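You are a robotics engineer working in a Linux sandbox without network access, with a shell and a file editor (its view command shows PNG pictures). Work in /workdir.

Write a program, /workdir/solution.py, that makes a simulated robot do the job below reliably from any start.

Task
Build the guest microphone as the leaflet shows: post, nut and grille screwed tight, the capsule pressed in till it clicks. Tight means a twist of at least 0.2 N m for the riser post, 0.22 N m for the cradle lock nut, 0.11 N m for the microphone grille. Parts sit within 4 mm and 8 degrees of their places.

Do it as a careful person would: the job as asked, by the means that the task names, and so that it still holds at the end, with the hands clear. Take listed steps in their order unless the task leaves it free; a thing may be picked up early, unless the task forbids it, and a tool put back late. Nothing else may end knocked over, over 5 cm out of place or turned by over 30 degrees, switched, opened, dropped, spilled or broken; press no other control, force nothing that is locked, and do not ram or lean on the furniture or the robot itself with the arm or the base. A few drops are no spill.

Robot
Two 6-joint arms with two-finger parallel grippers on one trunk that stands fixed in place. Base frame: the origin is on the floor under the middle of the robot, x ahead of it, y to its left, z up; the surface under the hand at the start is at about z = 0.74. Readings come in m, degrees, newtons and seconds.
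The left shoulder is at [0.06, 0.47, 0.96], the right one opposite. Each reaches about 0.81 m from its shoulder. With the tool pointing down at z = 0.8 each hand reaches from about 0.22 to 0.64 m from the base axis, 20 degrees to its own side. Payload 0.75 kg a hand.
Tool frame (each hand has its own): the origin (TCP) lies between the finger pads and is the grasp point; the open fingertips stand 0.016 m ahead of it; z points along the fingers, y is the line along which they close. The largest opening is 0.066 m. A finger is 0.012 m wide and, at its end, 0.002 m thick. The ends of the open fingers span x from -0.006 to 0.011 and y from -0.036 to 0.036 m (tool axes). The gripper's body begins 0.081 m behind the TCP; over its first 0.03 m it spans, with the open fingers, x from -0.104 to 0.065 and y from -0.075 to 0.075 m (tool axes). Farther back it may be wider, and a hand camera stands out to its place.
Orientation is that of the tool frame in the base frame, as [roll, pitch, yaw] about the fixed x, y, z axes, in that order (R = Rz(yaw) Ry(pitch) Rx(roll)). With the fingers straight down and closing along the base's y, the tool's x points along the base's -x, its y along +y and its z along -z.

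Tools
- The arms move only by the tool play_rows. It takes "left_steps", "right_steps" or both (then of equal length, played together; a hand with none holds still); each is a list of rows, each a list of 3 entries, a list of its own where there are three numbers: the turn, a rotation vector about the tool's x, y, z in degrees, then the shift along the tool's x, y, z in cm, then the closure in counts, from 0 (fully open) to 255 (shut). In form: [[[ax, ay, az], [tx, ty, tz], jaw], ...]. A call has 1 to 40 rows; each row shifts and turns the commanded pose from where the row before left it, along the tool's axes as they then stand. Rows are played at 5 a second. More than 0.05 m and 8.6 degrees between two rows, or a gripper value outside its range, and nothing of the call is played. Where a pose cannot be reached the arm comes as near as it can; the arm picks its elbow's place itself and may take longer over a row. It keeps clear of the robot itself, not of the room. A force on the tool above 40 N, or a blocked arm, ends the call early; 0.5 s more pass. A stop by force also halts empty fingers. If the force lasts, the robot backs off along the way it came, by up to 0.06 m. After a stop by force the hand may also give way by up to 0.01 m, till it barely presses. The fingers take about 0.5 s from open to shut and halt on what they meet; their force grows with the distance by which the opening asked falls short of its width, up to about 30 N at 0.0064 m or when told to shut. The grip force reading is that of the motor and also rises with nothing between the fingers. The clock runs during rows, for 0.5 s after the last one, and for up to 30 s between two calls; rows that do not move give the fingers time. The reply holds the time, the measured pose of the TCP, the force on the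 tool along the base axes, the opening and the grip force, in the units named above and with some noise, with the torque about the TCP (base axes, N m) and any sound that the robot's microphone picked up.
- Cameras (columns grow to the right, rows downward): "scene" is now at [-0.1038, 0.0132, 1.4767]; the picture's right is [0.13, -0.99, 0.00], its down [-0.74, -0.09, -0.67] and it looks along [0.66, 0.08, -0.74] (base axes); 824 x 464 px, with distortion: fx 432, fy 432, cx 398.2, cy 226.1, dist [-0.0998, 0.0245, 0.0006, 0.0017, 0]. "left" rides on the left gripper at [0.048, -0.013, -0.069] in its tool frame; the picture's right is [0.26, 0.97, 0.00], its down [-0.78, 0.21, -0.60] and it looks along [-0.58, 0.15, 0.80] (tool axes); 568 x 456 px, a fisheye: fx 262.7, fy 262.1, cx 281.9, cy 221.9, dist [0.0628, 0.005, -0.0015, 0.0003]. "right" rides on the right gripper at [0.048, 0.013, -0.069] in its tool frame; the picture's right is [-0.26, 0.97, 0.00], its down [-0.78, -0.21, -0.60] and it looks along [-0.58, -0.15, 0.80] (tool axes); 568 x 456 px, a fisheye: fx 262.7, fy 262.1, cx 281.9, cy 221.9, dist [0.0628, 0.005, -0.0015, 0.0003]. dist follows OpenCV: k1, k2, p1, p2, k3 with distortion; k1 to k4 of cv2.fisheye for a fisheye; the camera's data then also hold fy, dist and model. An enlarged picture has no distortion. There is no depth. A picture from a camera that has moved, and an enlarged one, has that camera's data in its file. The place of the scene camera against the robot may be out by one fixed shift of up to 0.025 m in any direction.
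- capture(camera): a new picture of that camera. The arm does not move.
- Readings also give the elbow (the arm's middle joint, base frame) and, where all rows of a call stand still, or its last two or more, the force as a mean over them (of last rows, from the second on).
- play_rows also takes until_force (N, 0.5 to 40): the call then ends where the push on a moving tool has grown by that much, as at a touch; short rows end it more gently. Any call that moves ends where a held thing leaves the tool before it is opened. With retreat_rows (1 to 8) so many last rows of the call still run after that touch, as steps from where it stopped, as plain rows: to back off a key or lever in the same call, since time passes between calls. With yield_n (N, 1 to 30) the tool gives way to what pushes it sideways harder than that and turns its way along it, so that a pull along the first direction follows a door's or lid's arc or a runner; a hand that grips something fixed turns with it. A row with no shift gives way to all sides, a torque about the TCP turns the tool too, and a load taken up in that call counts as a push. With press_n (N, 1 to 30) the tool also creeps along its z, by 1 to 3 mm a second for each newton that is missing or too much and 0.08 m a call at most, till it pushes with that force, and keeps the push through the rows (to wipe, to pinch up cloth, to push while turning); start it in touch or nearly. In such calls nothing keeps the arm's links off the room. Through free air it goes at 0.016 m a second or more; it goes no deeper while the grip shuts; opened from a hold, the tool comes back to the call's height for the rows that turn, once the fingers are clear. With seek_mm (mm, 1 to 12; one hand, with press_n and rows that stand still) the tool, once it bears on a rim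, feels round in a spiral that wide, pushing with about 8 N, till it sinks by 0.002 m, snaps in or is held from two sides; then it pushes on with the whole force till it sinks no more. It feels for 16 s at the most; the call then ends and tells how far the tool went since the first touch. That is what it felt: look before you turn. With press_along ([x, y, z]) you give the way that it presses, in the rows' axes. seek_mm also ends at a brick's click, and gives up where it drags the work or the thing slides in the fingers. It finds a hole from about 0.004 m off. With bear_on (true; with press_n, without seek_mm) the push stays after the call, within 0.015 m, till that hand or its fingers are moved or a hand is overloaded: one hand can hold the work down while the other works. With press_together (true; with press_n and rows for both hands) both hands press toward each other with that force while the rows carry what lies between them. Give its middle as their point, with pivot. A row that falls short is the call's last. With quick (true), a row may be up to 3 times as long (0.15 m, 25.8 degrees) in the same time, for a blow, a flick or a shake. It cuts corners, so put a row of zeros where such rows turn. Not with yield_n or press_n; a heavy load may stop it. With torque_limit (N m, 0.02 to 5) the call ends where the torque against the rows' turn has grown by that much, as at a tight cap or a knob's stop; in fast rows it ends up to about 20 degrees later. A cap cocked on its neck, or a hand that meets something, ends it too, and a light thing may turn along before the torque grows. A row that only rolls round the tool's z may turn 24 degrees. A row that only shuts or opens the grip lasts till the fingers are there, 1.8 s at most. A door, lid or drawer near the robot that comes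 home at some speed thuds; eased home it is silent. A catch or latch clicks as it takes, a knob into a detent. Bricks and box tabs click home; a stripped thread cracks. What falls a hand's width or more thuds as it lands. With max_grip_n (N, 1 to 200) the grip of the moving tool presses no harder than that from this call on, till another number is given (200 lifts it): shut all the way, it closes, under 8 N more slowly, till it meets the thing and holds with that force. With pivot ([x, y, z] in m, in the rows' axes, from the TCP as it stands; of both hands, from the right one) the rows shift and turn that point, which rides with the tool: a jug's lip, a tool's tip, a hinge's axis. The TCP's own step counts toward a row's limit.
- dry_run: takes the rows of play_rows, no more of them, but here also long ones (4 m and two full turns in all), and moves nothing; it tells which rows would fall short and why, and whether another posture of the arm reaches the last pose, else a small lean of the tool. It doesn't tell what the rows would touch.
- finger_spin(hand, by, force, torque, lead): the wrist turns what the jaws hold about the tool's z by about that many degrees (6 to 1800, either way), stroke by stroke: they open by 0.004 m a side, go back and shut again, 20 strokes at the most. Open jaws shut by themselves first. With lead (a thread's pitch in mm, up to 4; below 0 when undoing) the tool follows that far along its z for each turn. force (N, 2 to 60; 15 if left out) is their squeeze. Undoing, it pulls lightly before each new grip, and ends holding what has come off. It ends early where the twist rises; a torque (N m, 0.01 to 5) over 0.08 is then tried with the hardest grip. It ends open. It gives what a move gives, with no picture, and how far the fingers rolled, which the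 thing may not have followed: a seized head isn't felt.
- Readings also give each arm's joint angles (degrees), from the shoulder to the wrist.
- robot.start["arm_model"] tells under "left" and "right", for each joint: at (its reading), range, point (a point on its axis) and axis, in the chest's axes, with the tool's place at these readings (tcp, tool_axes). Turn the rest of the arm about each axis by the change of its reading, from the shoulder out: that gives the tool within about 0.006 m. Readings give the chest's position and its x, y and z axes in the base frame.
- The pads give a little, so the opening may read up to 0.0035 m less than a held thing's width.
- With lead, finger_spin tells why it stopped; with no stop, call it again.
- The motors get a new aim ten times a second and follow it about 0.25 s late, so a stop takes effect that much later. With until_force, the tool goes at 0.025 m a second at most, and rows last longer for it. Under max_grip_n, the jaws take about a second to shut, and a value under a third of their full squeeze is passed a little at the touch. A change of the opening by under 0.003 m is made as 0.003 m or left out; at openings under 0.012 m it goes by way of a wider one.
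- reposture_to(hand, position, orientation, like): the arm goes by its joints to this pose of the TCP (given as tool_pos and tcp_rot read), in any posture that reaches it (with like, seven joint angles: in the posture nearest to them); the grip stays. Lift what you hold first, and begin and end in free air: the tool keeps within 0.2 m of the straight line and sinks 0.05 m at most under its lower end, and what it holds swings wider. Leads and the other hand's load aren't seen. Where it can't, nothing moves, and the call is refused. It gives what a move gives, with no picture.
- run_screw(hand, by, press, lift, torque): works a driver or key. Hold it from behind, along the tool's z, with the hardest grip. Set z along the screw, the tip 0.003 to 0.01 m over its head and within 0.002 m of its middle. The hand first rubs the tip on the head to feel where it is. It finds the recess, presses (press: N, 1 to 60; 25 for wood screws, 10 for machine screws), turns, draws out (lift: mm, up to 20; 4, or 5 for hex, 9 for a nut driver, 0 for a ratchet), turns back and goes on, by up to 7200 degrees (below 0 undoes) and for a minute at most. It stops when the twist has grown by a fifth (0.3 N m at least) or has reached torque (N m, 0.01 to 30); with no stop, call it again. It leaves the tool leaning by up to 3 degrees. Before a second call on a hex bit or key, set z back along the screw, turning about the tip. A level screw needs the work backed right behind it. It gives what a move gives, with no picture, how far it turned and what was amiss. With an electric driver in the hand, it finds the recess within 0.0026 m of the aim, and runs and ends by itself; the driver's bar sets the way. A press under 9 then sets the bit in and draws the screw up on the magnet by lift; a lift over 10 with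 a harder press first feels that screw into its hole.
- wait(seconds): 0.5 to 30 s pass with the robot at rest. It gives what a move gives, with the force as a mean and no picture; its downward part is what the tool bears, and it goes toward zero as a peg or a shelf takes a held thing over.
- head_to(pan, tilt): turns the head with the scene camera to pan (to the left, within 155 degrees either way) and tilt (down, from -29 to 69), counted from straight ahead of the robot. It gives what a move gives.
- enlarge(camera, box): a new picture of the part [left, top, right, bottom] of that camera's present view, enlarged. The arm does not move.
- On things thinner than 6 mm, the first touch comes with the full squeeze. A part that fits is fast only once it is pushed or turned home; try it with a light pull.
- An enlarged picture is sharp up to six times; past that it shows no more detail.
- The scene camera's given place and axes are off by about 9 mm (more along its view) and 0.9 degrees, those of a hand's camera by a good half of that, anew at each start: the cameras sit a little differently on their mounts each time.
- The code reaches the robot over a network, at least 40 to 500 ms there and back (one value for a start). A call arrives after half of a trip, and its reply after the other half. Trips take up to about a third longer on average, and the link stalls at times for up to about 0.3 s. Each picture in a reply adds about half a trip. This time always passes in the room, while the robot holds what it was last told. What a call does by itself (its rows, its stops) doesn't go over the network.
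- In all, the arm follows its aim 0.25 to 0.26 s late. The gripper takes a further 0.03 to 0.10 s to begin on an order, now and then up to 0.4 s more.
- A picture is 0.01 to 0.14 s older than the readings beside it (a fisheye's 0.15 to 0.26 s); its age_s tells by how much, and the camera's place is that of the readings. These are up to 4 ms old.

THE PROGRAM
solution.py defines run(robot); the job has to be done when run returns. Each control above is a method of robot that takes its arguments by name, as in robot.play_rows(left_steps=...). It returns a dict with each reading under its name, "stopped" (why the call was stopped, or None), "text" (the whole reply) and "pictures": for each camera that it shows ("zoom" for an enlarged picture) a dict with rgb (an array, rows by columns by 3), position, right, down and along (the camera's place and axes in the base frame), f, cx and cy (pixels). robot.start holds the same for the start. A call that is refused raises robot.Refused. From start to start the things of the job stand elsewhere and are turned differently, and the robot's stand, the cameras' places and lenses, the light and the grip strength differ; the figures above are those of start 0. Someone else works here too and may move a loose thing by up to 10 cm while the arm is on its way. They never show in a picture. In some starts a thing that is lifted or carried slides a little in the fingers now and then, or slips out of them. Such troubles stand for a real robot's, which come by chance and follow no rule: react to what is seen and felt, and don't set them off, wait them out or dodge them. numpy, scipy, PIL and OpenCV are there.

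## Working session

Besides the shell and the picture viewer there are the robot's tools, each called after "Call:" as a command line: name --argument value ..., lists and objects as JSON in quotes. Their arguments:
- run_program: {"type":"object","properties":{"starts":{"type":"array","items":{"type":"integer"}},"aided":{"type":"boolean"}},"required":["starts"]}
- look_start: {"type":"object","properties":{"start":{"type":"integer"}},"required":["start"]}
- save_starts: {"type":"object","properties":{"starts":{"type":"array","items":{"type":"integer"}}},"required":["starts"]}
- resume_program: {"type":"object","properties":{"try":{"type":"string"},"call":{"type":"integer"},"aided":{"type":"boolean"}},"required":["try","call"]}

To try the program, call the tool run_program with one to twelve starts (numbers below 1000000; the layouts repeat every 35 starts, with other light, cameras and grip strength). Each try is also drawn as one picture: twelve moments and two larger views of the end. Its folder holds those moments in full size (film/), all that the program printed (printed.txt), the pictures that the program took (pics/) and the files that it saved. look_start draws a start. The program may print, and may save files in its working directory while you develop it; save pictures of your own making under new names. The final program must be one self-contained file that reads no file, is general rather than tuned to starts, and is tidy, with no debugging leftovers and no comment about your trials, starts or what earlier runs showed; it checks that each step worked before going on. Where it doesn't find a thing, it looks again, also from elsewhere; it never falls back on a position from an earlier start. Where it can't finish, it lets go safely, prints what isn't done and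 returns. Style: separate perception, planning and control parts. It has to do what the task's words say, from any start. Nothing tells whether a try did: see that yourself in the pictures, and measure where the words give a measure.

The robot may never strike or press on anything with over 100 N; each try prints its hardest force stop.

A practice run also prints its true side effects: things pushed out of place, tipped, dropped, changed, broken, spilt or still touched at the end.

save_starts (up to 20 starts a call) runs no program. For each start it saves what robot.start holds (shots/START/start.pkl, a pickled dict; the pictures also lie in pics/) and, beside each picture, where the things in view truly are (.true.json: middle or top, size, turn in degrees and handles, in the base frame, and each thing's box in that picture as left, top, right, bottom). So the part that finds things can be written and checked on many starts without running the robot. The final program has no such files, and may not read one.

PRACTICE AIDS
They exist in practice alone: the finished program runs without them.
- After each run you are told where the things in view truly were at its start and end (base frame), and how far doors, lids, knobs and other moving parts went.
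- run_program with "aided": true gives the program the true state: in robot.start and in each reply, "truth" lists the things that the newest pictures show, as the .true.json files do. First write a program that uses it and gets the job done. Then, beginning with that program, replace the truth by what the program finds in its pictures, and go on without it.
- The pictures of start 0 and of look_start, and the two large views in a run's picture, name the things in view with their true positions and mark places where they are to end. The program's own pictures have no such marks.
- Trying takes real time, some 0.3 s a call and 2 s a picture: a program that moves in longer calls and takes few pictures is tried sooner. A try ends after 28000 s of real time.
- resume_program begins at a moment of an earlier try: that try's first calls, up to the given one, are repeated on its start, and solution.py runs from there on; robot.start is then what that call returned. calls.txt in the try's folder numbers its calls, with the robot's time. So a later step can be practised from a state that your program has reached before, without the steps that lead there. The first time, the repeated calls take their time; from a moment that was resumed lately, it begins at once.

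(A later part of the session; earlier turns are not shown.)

View /workdir/runs/003_start1/pics/001_zoom.png

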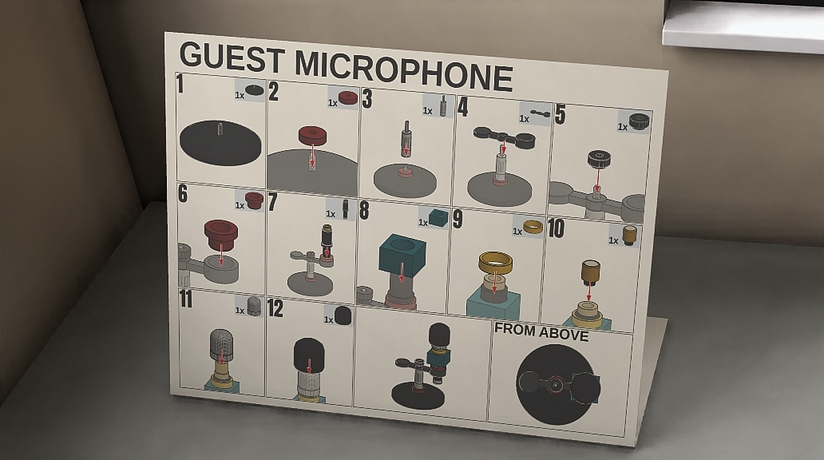

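View /workdir/runs/003_start1/pics/002_zoom.png

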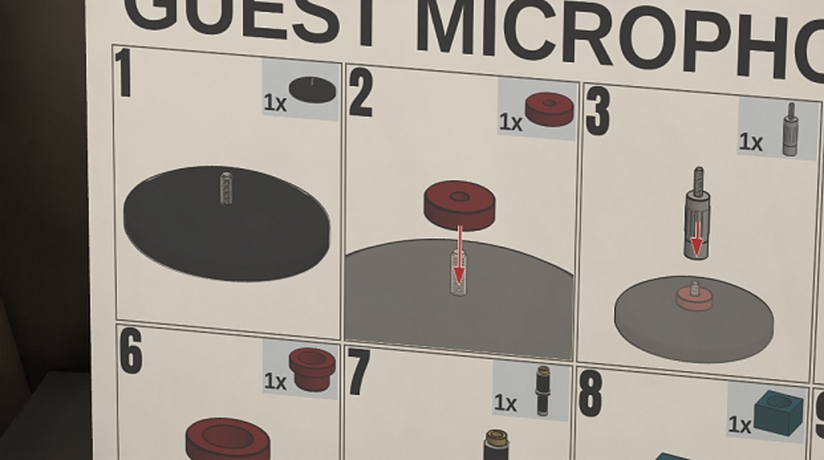

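View /workdir/runs/003_start1/pics/003_zoom.png

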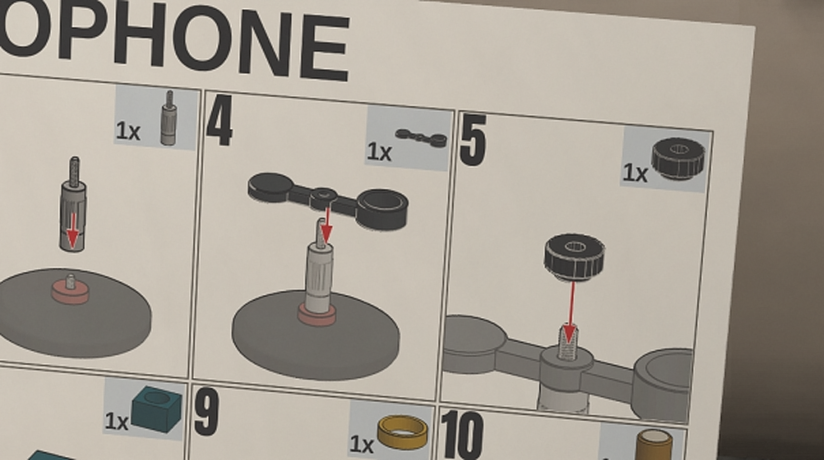

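View /workdir/runs/003_start1/pics/004_zoom.png

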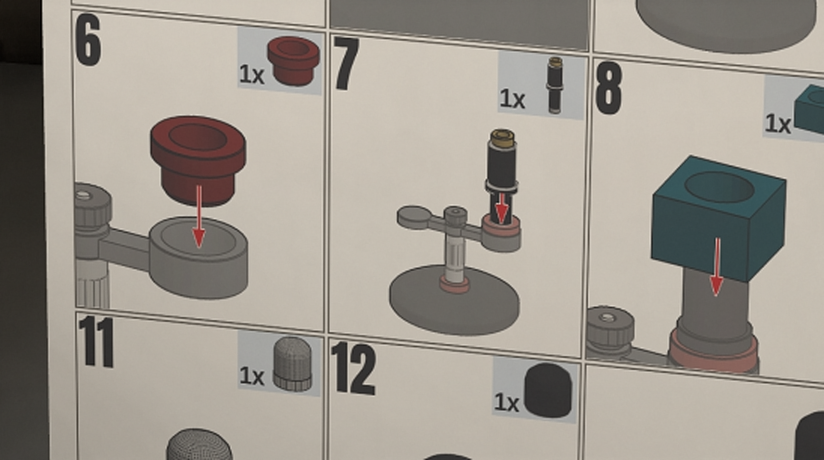

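View /workdir/runs/003_start1/pics/005_zoom.png

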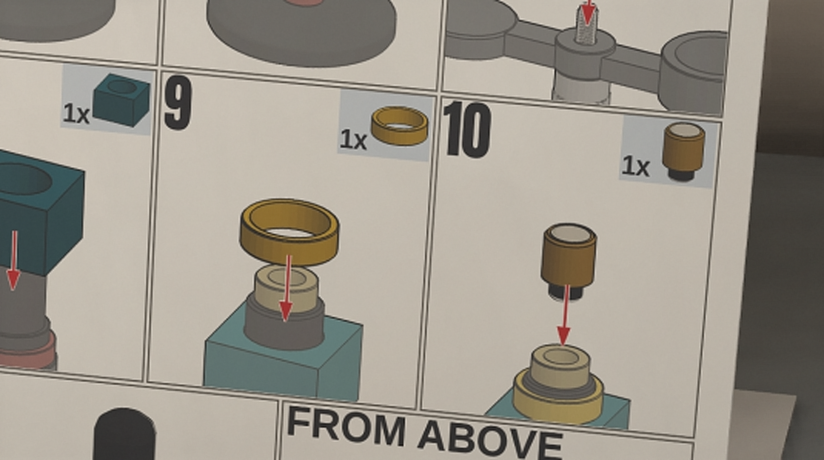

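View /workdir/runs/003_start1/pics/006_zoom.png

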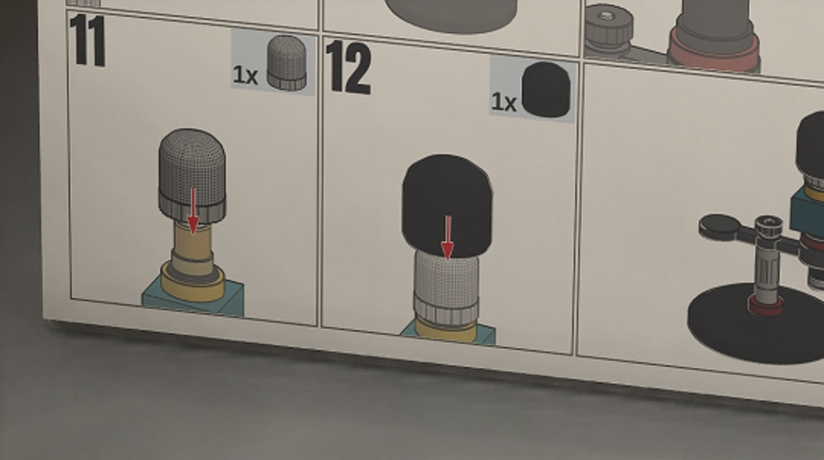

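View /workdir/runs/003_start1/pics/007_zoom.png

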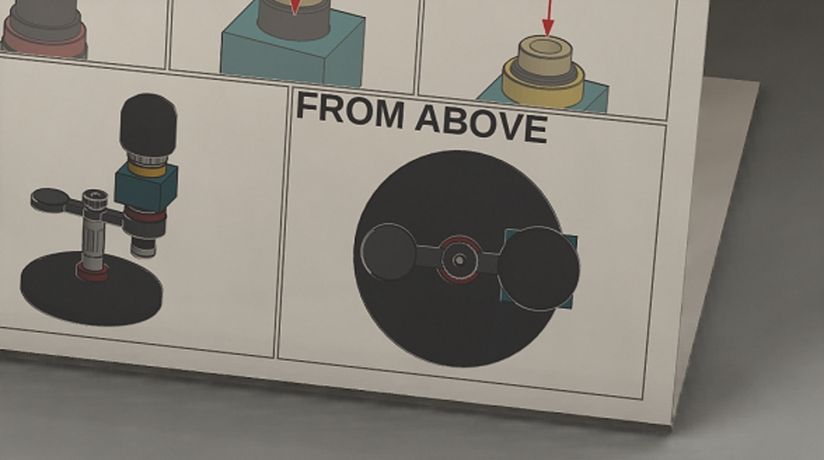

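View /workdir/runs/003_start1/pics/008_zoom.png

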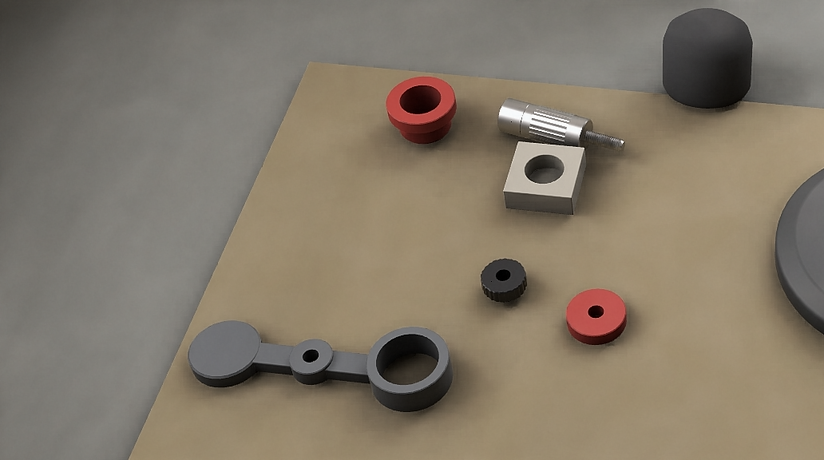

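View /workdir/runs/003_start1/pics/009_zoom.png

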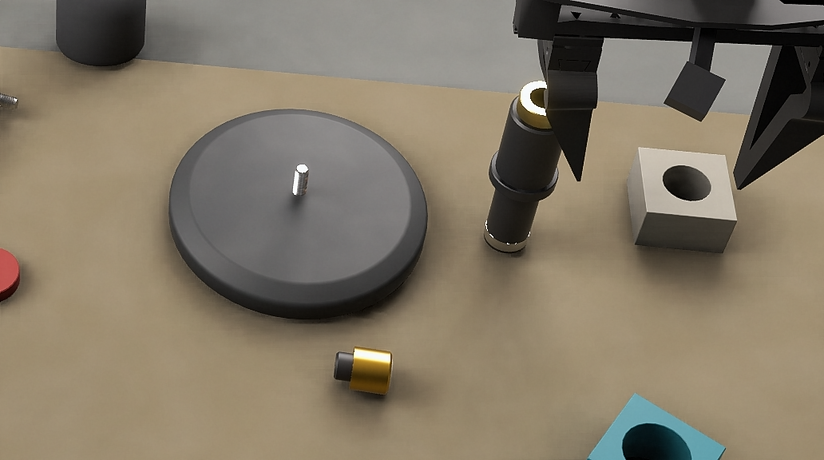

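View /workdir/runs/003_start1/pics/010_zoom.png

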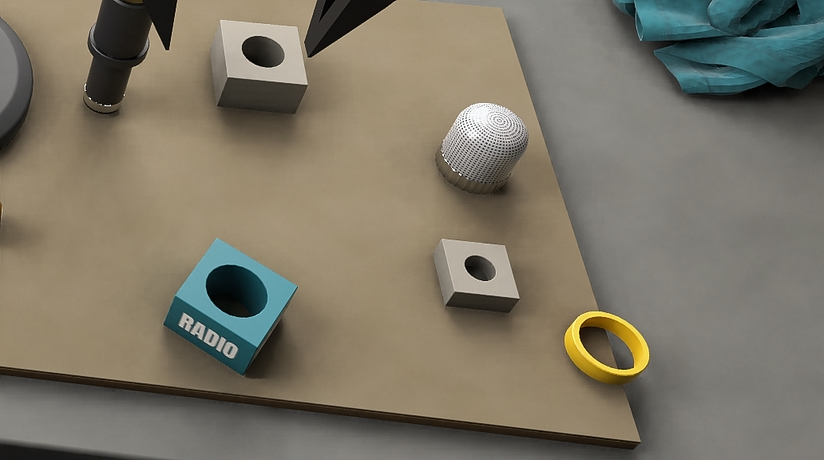

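View /workdir/runs/003_start1/film.png

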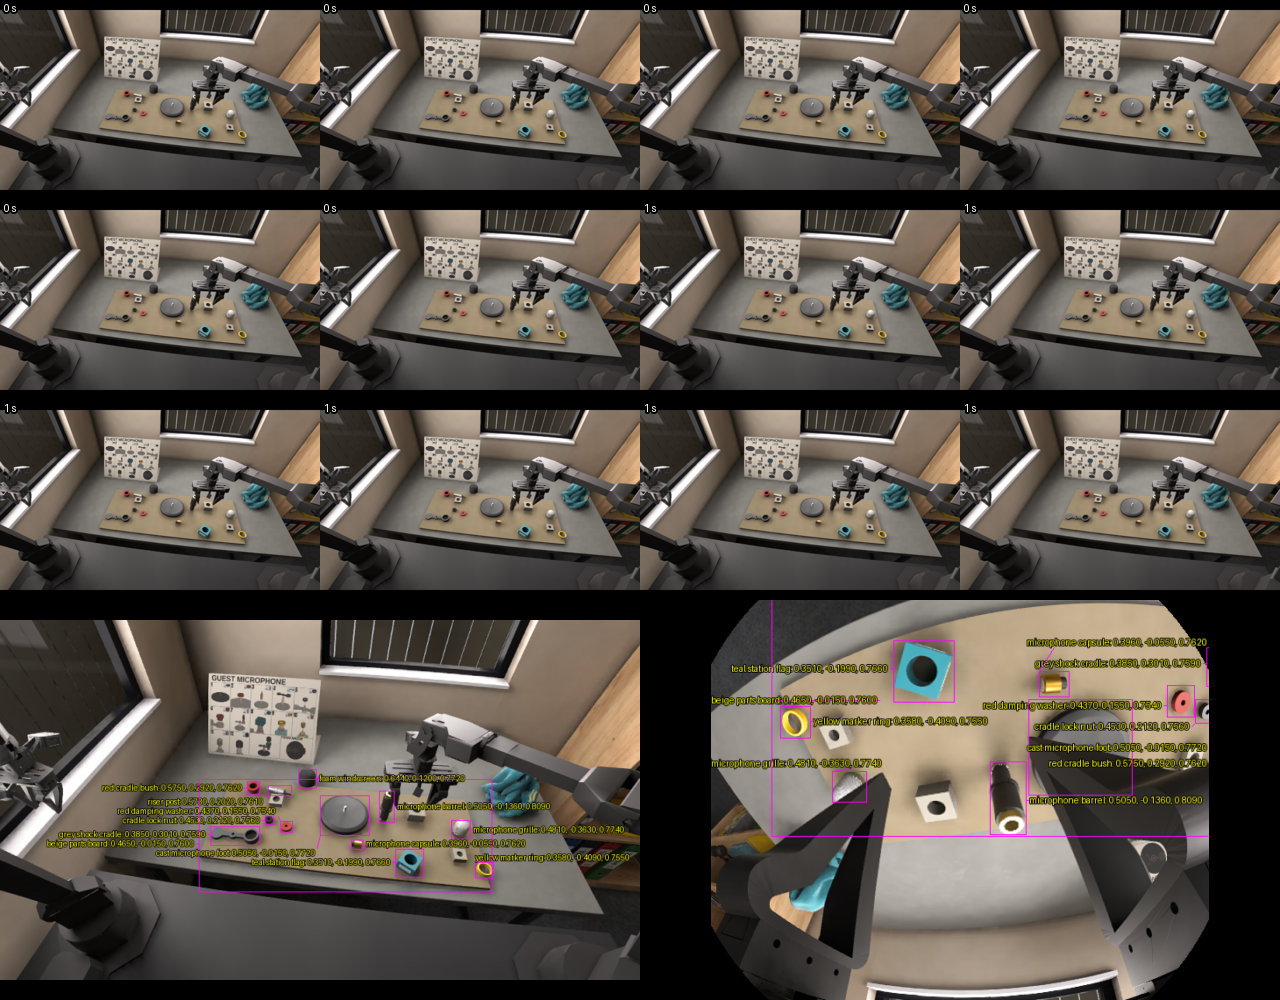

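```bash
cd /workdir; python3 - <<'EOF'
import json,pickle,numpy as np
names={}
for s in range(20):
    T={}
    for c in ['scene','left','right']:
        for t in json.load(open(f'shots/{s}/pics/000_{c}.true.json'))['things']:
            T[t['name']]=t
    for n,t in T.items(): names.setdefault(n,[]).append((s,t))
for n,l in names.items():
    print(n,l[0][1]['size'],len(l))
    print('  '+' | '.join(f"{s}:{t['centre'][0]:.2f},{t['centre'][1]:.2f},{t['centre'][2]:.3f} y{t['yaw']:.0f} t{t['tilt']}" for s,t in l))
    print('  sizes',set(tuple(t['size']) for s,t in l))
for s in range(20):
    st=pickle.load(open(f'shots/{s}/start.pkl','rb'))
    print(s,st['left_tool_pos'],st['right_tool_pos'],st['head pan, tilt'],st['chest position'], st['pictures']['scene']['position'],st['pictures']['scene']['f'],st['pictures']['left']['f'])
EOF
```

```text
red damping washer [0.034, 0.034, 0.009] 20
  0:0.47,0.28,0.754 y-101 t0 | 1:0.44,0.15,0.754 y-72 t0 | 2:0.39,0.23,0.754 y65 t0 | 3:0.59,0.33,0.754 y85 t0 | 4:0.43,0.22,0.754 y161 t0 | 5:0.47,0.14,0.754 y118 t0 | 6:0.59,0.20,0.754 y70 t0 | 7:0.36,0.16,0.754 y-156 t0 | 8:0.61,0.20,0.754 y-71 t0 | 9:0.49,0.23,0.754 y88 t0 | 10:0.54,0.31,0.754 y29 t0 | 11:0.35,0.24,0.754 y-157 t0 | 12:0.51,0.35,0.754 y-55 t0 | 13:0.47,0.12,0.754 y145 t0 | 14:0.50,0.38,0.754 y164 t0 | 15:0.54,0.31,0.754 y-155 t0 | 16:0.49,0.14,0.754 y-94 t0 | 17:0.46,0.18,0.754 y101 t0 | 18:0.48,0.21,0.754 y131 t0 | 19:0.54,0.15,0.754 y140 t0
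  sizes {(0.034, 0.034, 0.009)}
grey shock cradle [0.149, 0.045, 0.018] 20
  0:0.37,0.35,0.759 y-112 t0 | 1:0.39,0.30,0.759 y-90 t0 | 2:0.41,0.35,0.759 y-70 t0 | 3:0.41,0.45,0.759 y16 t0 | 4:0.34,0.35,0.759 y-90 t0 | 5:0.41,0.35,0.759 y-154 t0 | 6:0.37,0.27,0.759 y93 t0 | 7:0.39,0.28,0.759 y-14 t0 | 8:0.39,0.30,0.759 y-90 t0 | 9:0.44,0.35,0.759 y101 t0 | 10:0.38,0.25,0.759 y105 t0 | 11:0.34,0.35,0.759 y-90 t0 | 12:0.41,0.23,0.759 y-127 t0 | 13:0.37,0.29,0.759 y170 t0 | 14:0.43,0.35,0.759 y-90 t0 | 15:0.46,0.44,0.759 y-71 t0 | 16:0.40,0.30,0.759 y-90 t0 | 17:0.39,0.30,0.759 y-90 t0 | 18:0.37,0.39,0.759 y-61 t0 | 19:0.39,0.30,0.759 y-90 t0
  sizes {(0.149, 0.045, 0.018)}
red cradle bush [0.043, 0.043, 0.025] 20
  0:0.47,0.36,0.762 y-175 t0 | 1:0.57,0.29,0.762 y-12 t0 | 2:0.51,0.33,0.762 y77 t0 | 3:0.55,0.42,0.762 y-26 t0 | 4:0.55,0.23,0.762 y129 t0 | 5:0.45,0.24,0.762 y-71 t0 | 6:0.57,0.28,0.762 y-174 t0 | 7:0.51,0.35,0.762 y-91 t0 | 8:0.49,0.13,0.762 y103 t0 | 9:0.60,0.27,0.762 y-170 t0 | 10:0.48,0.35,0.762 y-13 t0 | 11:0.47,0.31,0.762 y-26 t0 | 12:0.59,0.40,0.762 y-104 t0 | 13:0.50,0.34,0.762 y31 t0 | 14:0.59,0.40,0.762 y-75 t0 | 15:0.62,0.45,0.762 y-17 t0 | 16:0.65,0.12,0.758 y-98 t71 | 17:0.58,0.33,0.762 y-35 t0 | 18:0.38,0.26,0.762 y60 t0 | 19:0.59,0.29,0.762 y28 t0
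  sizes {(0.043, 0.043, 0.025)}
microphone barrel [0.037, 0.037, 0.118] 20
  0:0.40,-0.18,0.809 y-29 t0 | 1:0.51,-0.14,0.809 y-90 t0 | 2:0.47,-0.32,0.809 y-165 t0 | 3:0.39,0.12,0.809 y109 t0 | 4:0.53,-0.15,0.809 y146 t0 | 5:0.62,0.06,0.809 y-145 t0 | 6:0.56,-0.30,0.809 y-113 t0 | 7:0.45,-0.30,0.809 y-164 t0 | 8:0.52,-0.15,0.809 y-122 t0 | 9:0.58,-0.29,0.809 y-16 t0 | 10:0.45,-0.19,0.809 y-1 t0 | 11:0.48,-0.12,0.809 y12 t0 | 12:0.54,-0.34,0.809 y-170 t0 | 13:0.35,-0.39,0.809 y112 t0 | 14:0.57,-0.13,0.809 y98 t0 | 15:0.39,-0.23,0.809 y163 t0 | 16:0.49,-0.21,0.809 y149 t0 | 17:0.31,-0.26,0.809 y147 t0 | 18:0.45,-0.24,0.809 y102 t0 | 19:0.31,-0.25,0.809 y119 t0
  sizes {(0.037, 0.037, 0.118)}
teal station flag [0.05, 0.05, 0.032] 20
  0:0.62,-0.22,0.766 y-54 t0 | 1:0.35,-0.20,0.766 y57 t0 | 2:0.40,-0.35,0.766 y-2 t0 | 3:0.63,0.13,0.765 y-151 t16 | 4:0.40,-0.15,0.766 y117 t0 | 5:0.32,-0.31,0.766 y103 t0 | 6:0.30,-0.03,0.765 y-165 t19 | 7:0.41,-0.22,0.766 y155 t0 | 8:0.33,-0.09,0.766 y-118 t0 | 9:0.49,0.15,0.766 y-74 t0 | 10:0.34,-0.12,0.766 y95 t0 | 11:0.30,-0.13,0.766 y-157 t0 | 12:0.64,-0.32,0.766 y172 t0 | 13:0.41,-0.24,0.766 y90 t0 | 14:0.36,0.03,0.766 y18 t0 | 15:0.61,-0.31,0.766 y81 t0 | 16:0.62,-0.27,0.766 y-85 t0 | 17:0.61,-0.21,0.766 y87 t0 | 18:0.31,-0.10,0.766 y-108 t0 | 19:0.45,-0.16,0.766 y-152 t0
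  sizes {(0.05, 0.05, 0.032)}
yellow marker ring [0.04, 0.04, 0.011] 20
  0:0.32,-0.27,0.755 y-127 t0 | 1:0.36,-0.41,0.755 y-116 t0 | 2:0.30,-0.18,0.755 y128 t0 | 3:0.30,-0.24,0.752 y144 t21 | 4:0.31,-0.37,0.753 y-32 t22 | 5:0.50,-0.42,0.754 y-98 t27 | 6:0.39,-0.00,0.755 y98 t0 | 7:0.31,-0.00,0.755 y-153 t0 | 8:0.62,-0.18,0.755 y56 t0 | 9:0.33,0.07,0.755 y-88 t0 | 10:0.41,-0.30,0.755 y-107 t0 | 11:0.55,-0.30,0.755 y-145 t0 | 12:0.47,-0.15,0.755 y-74 t0 | 13:0.63,-0.11,0.755 y78 t31 | 14:0.39,-0.37,0.753 y68 t22 | 15:0.44,0.15,0.755 y0 t0 | 16:0.33,-0.09,0.755 y-7 t0 | 17:0.55,-0.40,0.755 y55 t0 | 18:0.47,-0.15,0.755 y140 t0 | 19:0.35,0.00,0.755 y132 t0
  sizes {(0.04, 0.04, 0.011)}
foam windscreen [0.058, 0.058, 0.052] 20
  0:0.40,0.20,0.776 y-53 t0 | 1:0.64,0.12,0.772 y-108 t14 | 2:0.55,0.19,0.776 y-144 t0 | 3:0.52,0.25,0.776 y-65 t0 | 4:0.33,0.19,0.776 y34 t0 | 5:0.60,0.15,0.776 y-86 t0 | 6:0.50,0.13,0.776 y-105 t0 | 7:0.46,0.15,0.776 y-24 t0 | 8:0.49,0.27,0.776 y119 t0 | 9:0.56,0.40,0.776 y65 t0 | 10:0.47,0.12,0.776 y68 t0 | 11:0.46,0.19,0.776 y-92 t0 | 12:0.65,0.18,0.776 y-52 t0 | 13:0.57,0.12,0.776 y-90 t0 | 14:0.55,0.20,0.776 y-154 t0 | 15:0.67,0.21,0.776 y-81 t0 | 16:0.60,0.24,0.776 y43 t0 | 17:0.47,0.29,0.776 y-104 t0 | 18:0.51,0.39,0.776 y49 t0 | 19:0.47,0.26,0.776 y8 t0
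  sizes {(0.058, 0.058, 0.052)}
riser post [0.022, 0.022, 0.081] 20
  0:0.60,0.38,0.761 y-10 t90 | 1:0.57,0.20,0.761 y-12 t90 | 2:0.34,0.17,0.761 y168 t90 | 3:0.49,0.34,0.761 y-47 t90 | 4:0.39,0.27,0.761 y-77 t90 | 5:0.38,0.16,0.761 y49 t90 | 6:0.45,0.28,0.761 y-81 t90 | 7:0.54,0.28,0.761 y-159 t90 | 8:0.39,0.18,0.761 y157 t90 | 9:0.39,0.22,0.761 y-138 t90 | 10:0.62,0.26,0.761 y6 t90 | 11:0.43,0.38,0.761 y124 t90 | 12:0.51,0.29,0.761 y-114 t90 | 13:0.49,0.17,0.761 y-92 t90 | 14:0.54,0.28,0.761 y-32 t90 | 15:0.42,0.24,0.761 y-121 t90 | 16:0.46,0.32,0.761 y-172 t90 | 17:0.60,0.17,0.761 y125 t90 | 18:0.44,0.27,0.761 y103 t90 | 19:0.41,0.15,0.761 y50 t90
  sizes {(0.022, 0.022, 0.081)}
cradle lock nut [0.026, 0.026, 0.013] 20
  0:0.48,0.19,0.756 y100 t0 | 1:0.45,0.21,0.756 y-151 t0 | 2:0.42,0.18,0.756 y39 t0 | 3:0.60,0.27,0.756 y93 t0 | 4:0.41,0.36,0.756 y-126 t0 | 5:0.62,0.32,0.756 y-111 t0 | 6:0.45,0.21,0.756 y39 t0 | 7:0.58,0.14,0.749 y-128 t20 | 8:0.56,0.34,0.756 y88 t0 | 9:0.61,0.33,0.756 y8 t0 | 10:0.47,0.24,0.756 y-74 t0 | 11:0.54,0.27,0.756 y-30 t0 | 12:0.67,0.33,0.756 y-98 t0 | 13:0.55,0.27,0.756 y-68 t0 | 14:0.64,0.34,0.756 y80 t0 | 15:0.64,0.32,0.756 y94 t0 | 16:0.46,0.26,0.756 y-6 t0 | 17:0.48,0.23,0.756 y101 t0 | 18:0.56,0.29,0.756 y129 t0 | 19:0.50,0.34,0.756 y-164 t0
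  sizes {(0.026, 0.026, 0.013)}
microphone capsule [0.023, 0.023, 0.029] 20
  0:0.36,-0.09,0.761 y98 t90 | 1:0.40,-0.06,0.762 y-3 t90 | 2:0.40,-0.19,0.761 y87 t90 | 3:0.66,-0.09,0.752 y147 t90 | 4:0.49,-0.36,0.761 y52 t91 | 5:0.40,-0.19,0.761 y-102 t90 | 6:0.38,-0.09,0.762 y39 t90 | 7:0.30,-0.35,0.761 y144 t90 | 8:0.45,-0.15,0.761 y152 t90 | 9:0.41,-0.19,0.761 y-62 t90 | 10:0.35,-0.24,0.761 y118 t90 | 11:0.62,-0.04,0.752 y-142 t90 | 12:0.33,-0.16,0.752 y180 t90 | 13:0.33,-0.23,0.762 y26 t90 | 14:0.62,-0.44,0.752 y-88 t90 | 15:0.40,-0.16,0.761 y176 t90 | 16:0.32,-0.33,0.761 y157 t90 | 17:0.47,-0.41,0.761 y22 t91 | 18:0.46,-0.09,0.761 y-56 t90 | 19:0.65,-0.16,0.754 y-23 t180
  sizes {(0.023, 0.023, 0.029)}
microphone grille [0.042, 0.042, 0.047] 20
  0:0.51,-0.32,0.774 y142 t0 | 1:0.48,-0.36,0.774 y-2 t0 | 2:0.49,-0.09,0.774 y-148 t0 | 3:0.59,-0.28,0.774 y-152 t0 | 4:0.62,-0.26,0.761 y81 t91 | 5:0.47,-0.33,0.774 y-170 t0 | 6:0.62,-0.28,0.774 y-3 t0 | 7:0.52,-0.33,0.774 y143 t0 | 8:0.32,-0.24,0.774 y-22 t0 | 9:0.35,-0.20,0.774 y-21 t0 | 10:0.61,-0.22,0.774 y47 t0 | 11:0.40,-0.30,0.774 y118 t0 | 12:0.47,-0.35,0.774 y73 t0 | 13:0.52,-0.32,0.774 y-97 t0 | 14:0.41,-0.21,0.774 y7 t0 | 15:0.52,-0.05,0.774 y165 t0 | 16:0.41,-0.24,0.774 y-128 t0 | 17:0.35,-0.17,0.774 y-15 t0 | 18:0.39,-0.36,0.774 y34 t0 | 19:0.67,-0.26,0.760 y76 t91
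  sizes {(0.042, 0.042, 0.047)}
beige parts board [0.8, 0.32, 0.04] 20
  0:0.47,0.04,0.760 y-90 t0 | 1:0.47,-0.01,0.760 y-90 t0 | 2:0.41,0.04,0.760 y-90 t0 | 3:0.47,0.09,0.760 y-90 t0 | 4:0.41,0.04,0.760 y-90 t0 | 5:0.47,-0.01,0.760 y-90 t0 | 6:0.47,-0.01,0.760 y-90 t0 | 7:0.41,-0.01,0.760 y-90 t0 | 8:0.47,-0.01,0.760 y-90 t0 | 9:0.47,0.04,0.760 y-90 t0 | 10:0.47,-0.01,0.760 y-90 t0 | 11:0.41,0.04,0.760 y-90 t0 | 12:0.52,0.04,0.760 y-90 t0 | 13:0.47,-0.01,0.760 y-90 t0 | 14:0.52,0.04,0.760 y-90 t0 | 15:0.52,0.09,0.760 y-90 t0 | 16:0.47,-0.01,0.760 y-90 t0 | 17:0.47,-0.01,0.760 y-90 t0 | 18:0.47,0.04,0.760 y-90 t0 | 19:0.47,-0.01,0.760 y-90 t0
  sizes {(0.8, 0.32, 0.04)}
cast microphone foot [0.15, 0.15, 0.044] 20
  0:0.51,0.04,0.772 y-90 t0 | 1:0.51,-0.01,0.772 y-90 t0 | 2:0.46,0.04,0.772 y-90 t0 | 3:0.51,0.09,0.772 y-90 t0 | 4:0.46,0.04,0.772 y-90 t0 | 5:0.51,-0.01,0.772 y-90 t0 | 6:0.51,-0.01,0.772 y-90 t0 | 7:0.46,-0.01,0.772 y-90 t0 | 8:0.51,-0.01,0.772 y-90 t0 | 9:0.51,0.04,0.772 y-90 t0 | 10:0.51,-0.01,0.772 y-90 t0 | 11:0.46,0.04,0.772 y-90 t0 | 12:0.56,0.04,0.772 y-90 t0 | 13:0.51,-0.01,0.772 y-90 t0 | 14:0.56,0.04,0.772 y-90 t0 | 15:0.56,0.09,0.772 y-90 t0 | 16:0.51,-0.01,0.772 y-90 t0 | 17:0.51,-0.01,0.772 y-90 t0 | 18:0.51,0.04,0.772 y-90 t0 | 19:0.51,-0.01,0.772 y-90 t0
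  sizes {(0.15, 0.15, 0.044)}
microphone leaflet [0.42, 0.193, 0.265] 3
  4:0.74,0.43,0.873 y-80 t0 | 8:0.79,0.38,0.873 y-94 t0 | 18:0.79,0.37,0.873 y-101 t0
  sizes {(0.42, 0.193, 0.265)}
0 [0.3575, 0.2152, 0.9919] [0.3465, -0.0575, 0.9641] [7.3, 48.0] [-0.0001, 0.0, 0.9599] [-0.1038  0.0132  1.4767] 432.0 262.7
1 [0.2427, 0.6614, 0.9992] [0.3856, -0.1572, 0.9655] [7.8, 46.9] [-0.0001, -0.0001, 0.9599] [-0.1024  0.0143  1.4788] 380.6 262.7
2 [0.3509, 0.2266, 1.0764] [0.2746, -0.0878, 1.0785] [3.7, 50.7] [0.0, 0.0001, 0.9598] [-0.107   0.0064  1.4719] 436.5 262.7
3 [0.3592, 0.2938, 1.0652] [0.2858, -0.0402, 1.0572] [12.9, 48.2] [-0.0, 0.0, 0.9601] [-0.1058  0.0232  1.4764] 350.7 262.7
4 [0.452, 0.3831, 0.9922] [0.3464, -0.0621, 0.9642] [9.8, 55.6] [-0.0001, 0.0001, 0.9601] [-0.1155  0.0158  1.4637] 371.5 262.7
5 [0.3274, 0.134, 1.0048] [0.2662, -0.1122, 1.0786] [4.4, 50.2] [0.0, -0.0, 0.96] [-0.1063  0.0077  1.4728] 415.9 262.7
6 [0.3622, 0.2559, 1.0875] [0.3426, -0.0812, 0.9978] [-12.8, 49.7] [0.0001, 0.0001, 0.96] [-0.1079 -0.0225  1.4736] 423.3 262.7
7 [0.3845, 0.1605, 0.9655] [0.3373, -0.1029, 1.0224] [4.0, 52.4] [0.0001, 0.0, 0.9598] [-0.1094  0.0068  1.4691] 327.9 262.7
8 [0.4402, 0.3555, 1.0128] [0.283, -0.0538, 1.0488] [7.8, 60.2] [0.0, 0.0001, 0.9599] [-0.1226  0.0116  1.4565] 327.4 262.7
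9 [0.3625, 0.3476, 1.0917] [0.3504, -0.0313, 0.9636] [-4.0, 54.4] [-0.0, -0.0001, 0.9599] [-0.1125 -0.0066  1.4657] 334.3 262.7
10 [0.3605, 0.2113, 1.0162] [0.3372, -0.1005, 1.0249] [-13.7, 43.2] [-0.0, 0.0001, 0.9599] [-0.0998 -0.0261  1.4857] 332.4 262.7
11 [0.3474, 0.2321, 1.0599] [0.3488, -0.0473, 0.964] [8.8, 45.5] [0.0003, 0.0, 0.9602] [-0.101   0.0164  1.4813] 407.8 262.7
12 [0.3688, 0.2825, 1.0433] [0.3468, -0.0621, 1.0196] [-6.1, 43.4] [-0.0002, 0.0, 0.9599] [-0.0976 -0.0117  1.4853] 388.5 262.7
13 [0.2614, 0.1246, 1.0741] [0.4032, -0.1023, 0.9639] [-18.3, 52.9] [-0.0, 0.0, 0.9602] [-0.1148 -0.0305  1.4682] 395.1 262.7
14 [0.3782, 0.2738, 1.0545] [0.3459, -0.0649, 0.9938] [5.0, 52.9] [0.0001, 0.0002, 0.9599] [-0.1103  0.0084  1.4682] 400.9 262.7
15 [0.3115, 0.2784, 1.0916] [0.2855, -0.0376, 1.0499] [15.2, 55.6] [-0.0001, 0.0001, 0.96] [-0.1175  0.0243  1.4637] 381.8 262.7
16 [0.318, 0.1537, 1.0548] [0.3956, -0.1296, 0.9646] [2.9, 49.8] [-0.0001, -0.0001, 0.96] [-0.1056  0.0052  1.4735] 415.4 262.7
17 [0.3695, 0.281, 1.0382] [0.3459, -0.0664, 1.0167] [-12.2, 40.9] [-0.0003, 0.0001, 0.96] [-0.0966 -0.0239  1.4901] 402.1 262.7
18 [0.4052, 0.3048, 1.0154] [0.2787, -0.0739, 1.0719] [8.8, 49.3] [0.0001, 0.0001, 0.9601] [-0.1059  0.0155  1.4744] 388.8 262.7
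19 [0.3558, 0.2198, 1.0704] [0.2775, -0.078, 1.068] [-5.9, 53.0] [0.0, -0.0001, 0.96] [-0.1106 -0.0099  1.468 ] 412.1 262.7
```

```bash
cd /workdir; mkdir -p dev/v; python3 - <<'EOF'
import cv2,numpy as np
ims=[cv2.imread(f'shots/{s}/pics/000_scene.png')[30:400,180:720] for s in range(20)]
for k in range(2):
    g=ims[k*9+2:k*9+11]
    cv2.imwrite(f'dev/v/m{k}.png',np.vstack([np.hstack(g[i*3:i*3+3]) for i in range(3)]))
EOF
```

```text
(no output)
```

View /workdir/dev/v/m0.png

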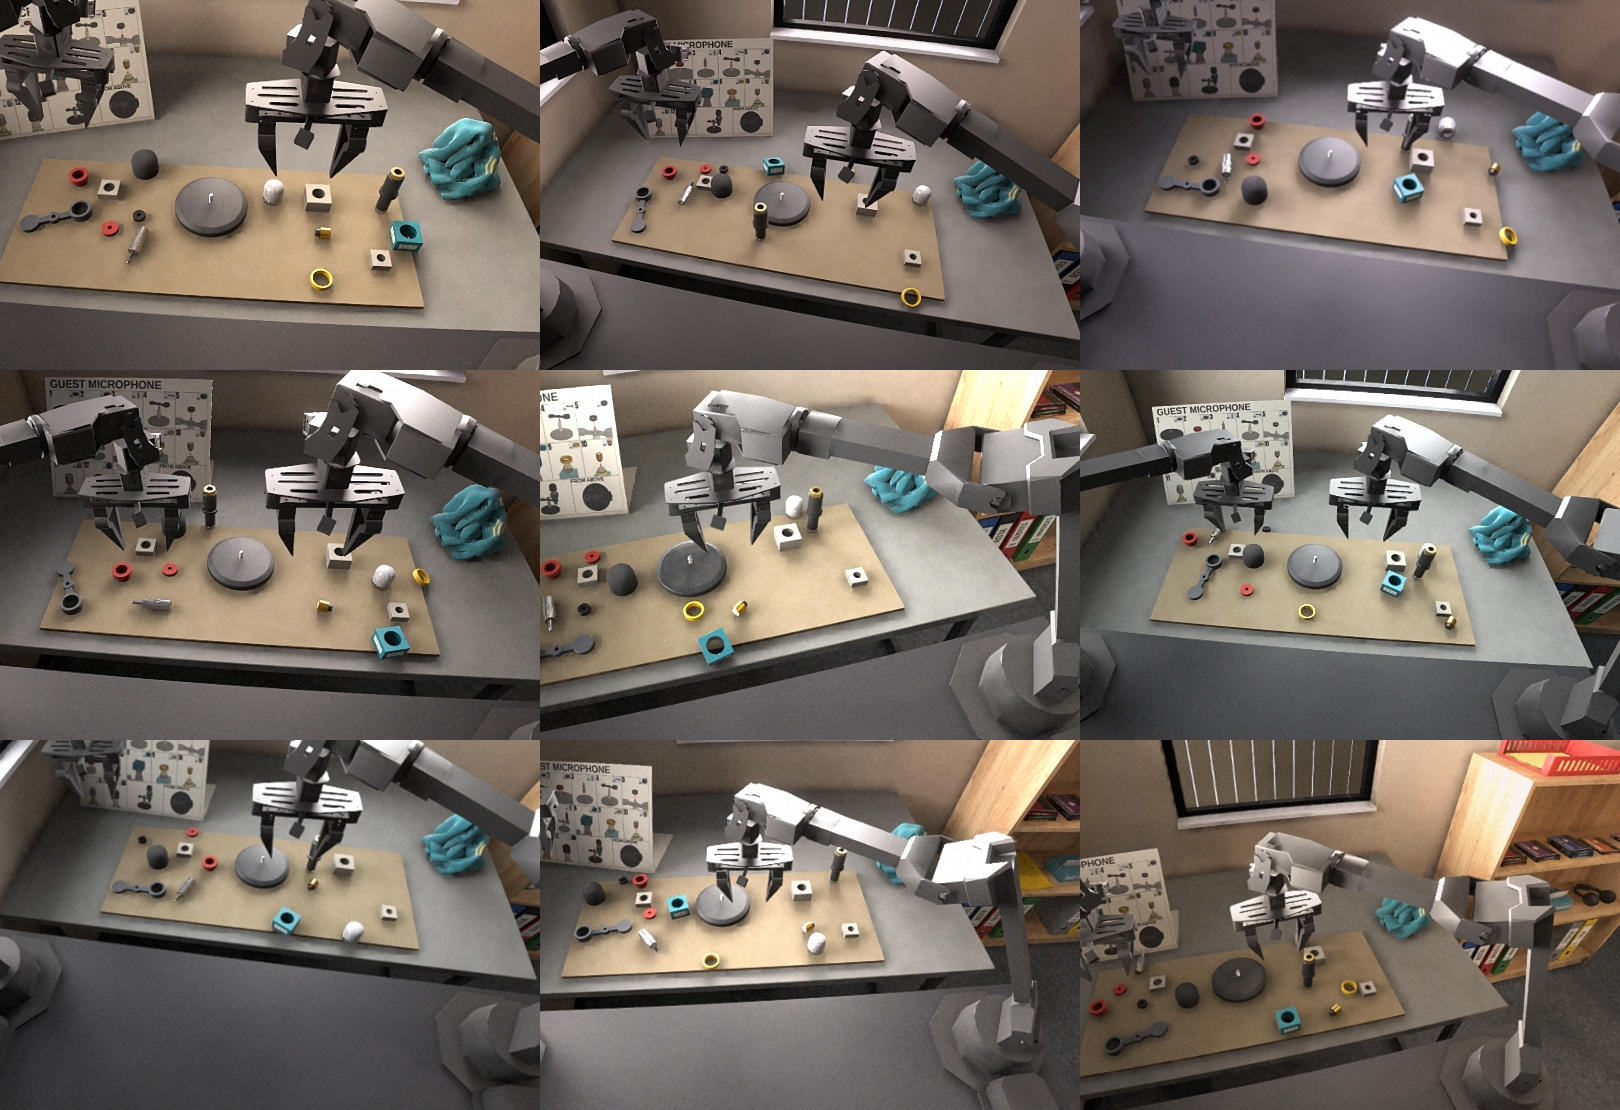

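View /workdir/dev/v/m1.png

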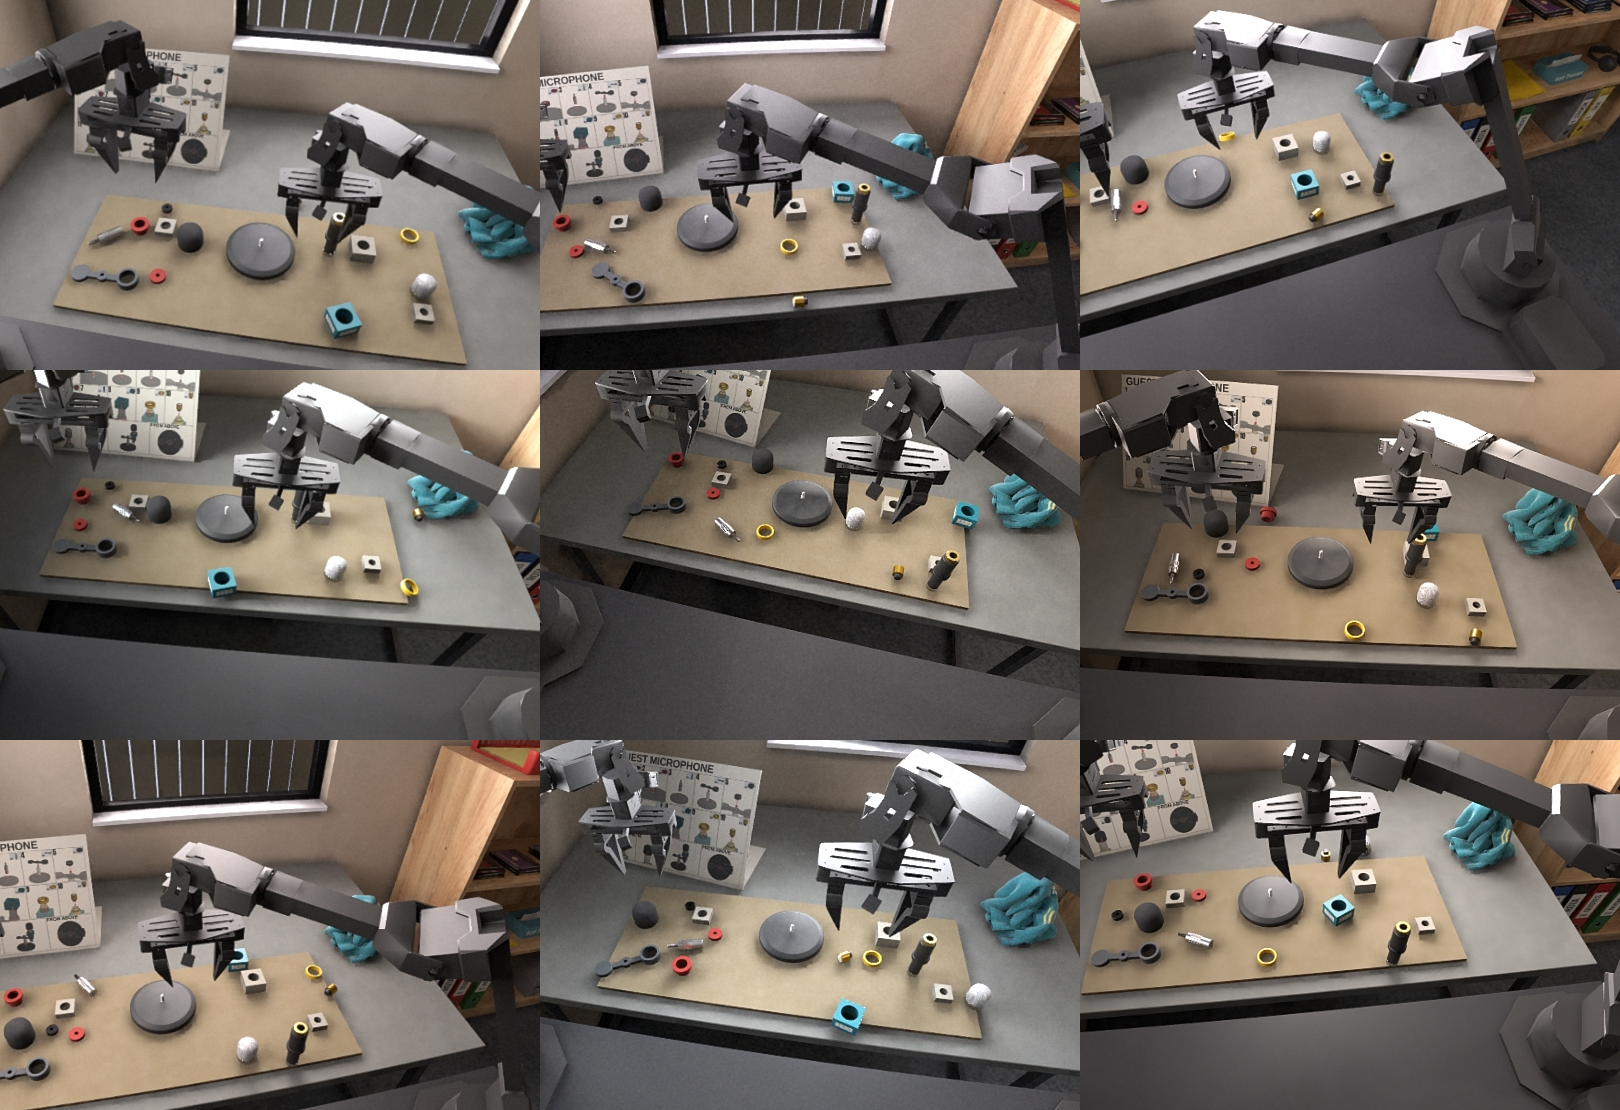

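```bash
cd /workdir; cat > solution.py <<'EOF'
import numpy as np, pickle, time, os
from scipy.spatial.transform import Rotation as Rot
def pose(r,h):
    T=np.eye(4);T[:3,:3]=Rot.from_euler('xyz',r[h+'_tcp_rot'],degrees=True).as_matrix();T[:3,3]=r[h+'_tool_pos'];return T
def down(p,yaw=0,pitch=0):
    T=np.eye(4);T[:3,:3]=Rot.from_euler('z',yaw,degrees=True).as_matrix()@Rot.from_euler('y',pitch,degrees=True).as_matrix()@np.diag([-1,1,-1.]);T[:3,3]=p;return T
def rows(A,B,jaw,step=0.03,ang=7):
    rv=Rot.from_matrix(A[:3,:3].T@B[:3,:3]).as_rotvec()
    d=B[:3,3]-A[:3,3]
    n=max(1,int(np.ceil(max(np.linalg.norm(d)/step,np.degrees(np.linalg.norm(rv))/ang))))
    out=[]
    for i in range(n):
        R=A[:3,:3]@Rot.from_rotvec(rv*i/n).as_matrix()
        out.append([list(np.degrees(rv/n)),list(R.T@d/n*100),jaw])
    return out
def run(robot):
    log=[]
    print(os.getcwd(),os.listdir('.'))
    cmd={h:pose(robot.start,h) for h in('left','right')}
    def call(n,**k):
        t=time.time()
        r=getattr(robot,n)(**k)
        log.append((n,k,{a:(b if a!='pictures' else {c:{x:y for x,y in p.items() if x!='rgb'} for c,p in b.items()}) for a,b in r.items()}))
        r['dt']=time.time()-t
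        return r
    def go(h,T,jaw=0):
        r=call('play_rows',**{h+'_steps':rows(cmd[h],T,jaw)})
        cmd[h]=T
        M=pose(r,h)
        print(h,'dt %.1f'%r['dt'],r['time_s'],'cmd',T[:3,3].round(4),'err',((M[:3,3]-T[:3,3])*1000).round(1),Rot.from_matrix(M[:3,:3]@T[:3,:3].T).as_rotvec(degrees=True).round(1),r[h+'_ft_force'],r['stopped'],list(r.get('pictures',{})))
        return r
    r=go('right',down([0.35,-0.45,1.0]))
    print(r['text']); print(r.keys())
    for p,yaw,pitch in [([0.40,0.25,0.92],0,0),([0.50,0.25,0.88],0,0),([0.50,0.05,0.90],0,0),([0.50,0.05,0.90],-45,0),([0.50,0.05,0.90],-90,0),([0.50,0.05,0.90],45,0),([0.62,0.25,0.90],0,0),([0.40,0.35,0.85],0,0),([0.45,0.18,0.85],0,0),([0.45,0.18,0.85],-45,-45),([0.45,0.18,0.88],-45,-90)]:
        r=go('left',down(p,yaw,pitch))
        r=call('capture',camera='left'); print('cap',r['dt'])
    go('left',down([0.45,0.18,0.9]))
    p=np.array([0.45,0.18,0.9])
    for d in [[0,0,0]]*2+[[1,0,0]]*8+[[-1,0,0]]*8+[[0,1,0]]*8+[[0,-1,0]]*8+[[0,0,1]]*8+[[0,0,-1]]*8:
        p=p+np.array(d)*0.001
        go('left',down(p))
    print(call('dry_run',left_steps=rows(cmd['left'],down([0.8,0.0,0.9]),0))['text'])
    pickle.dump(log,open('log.pkl','wb'))
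EOF
```

```text
(no output)
```

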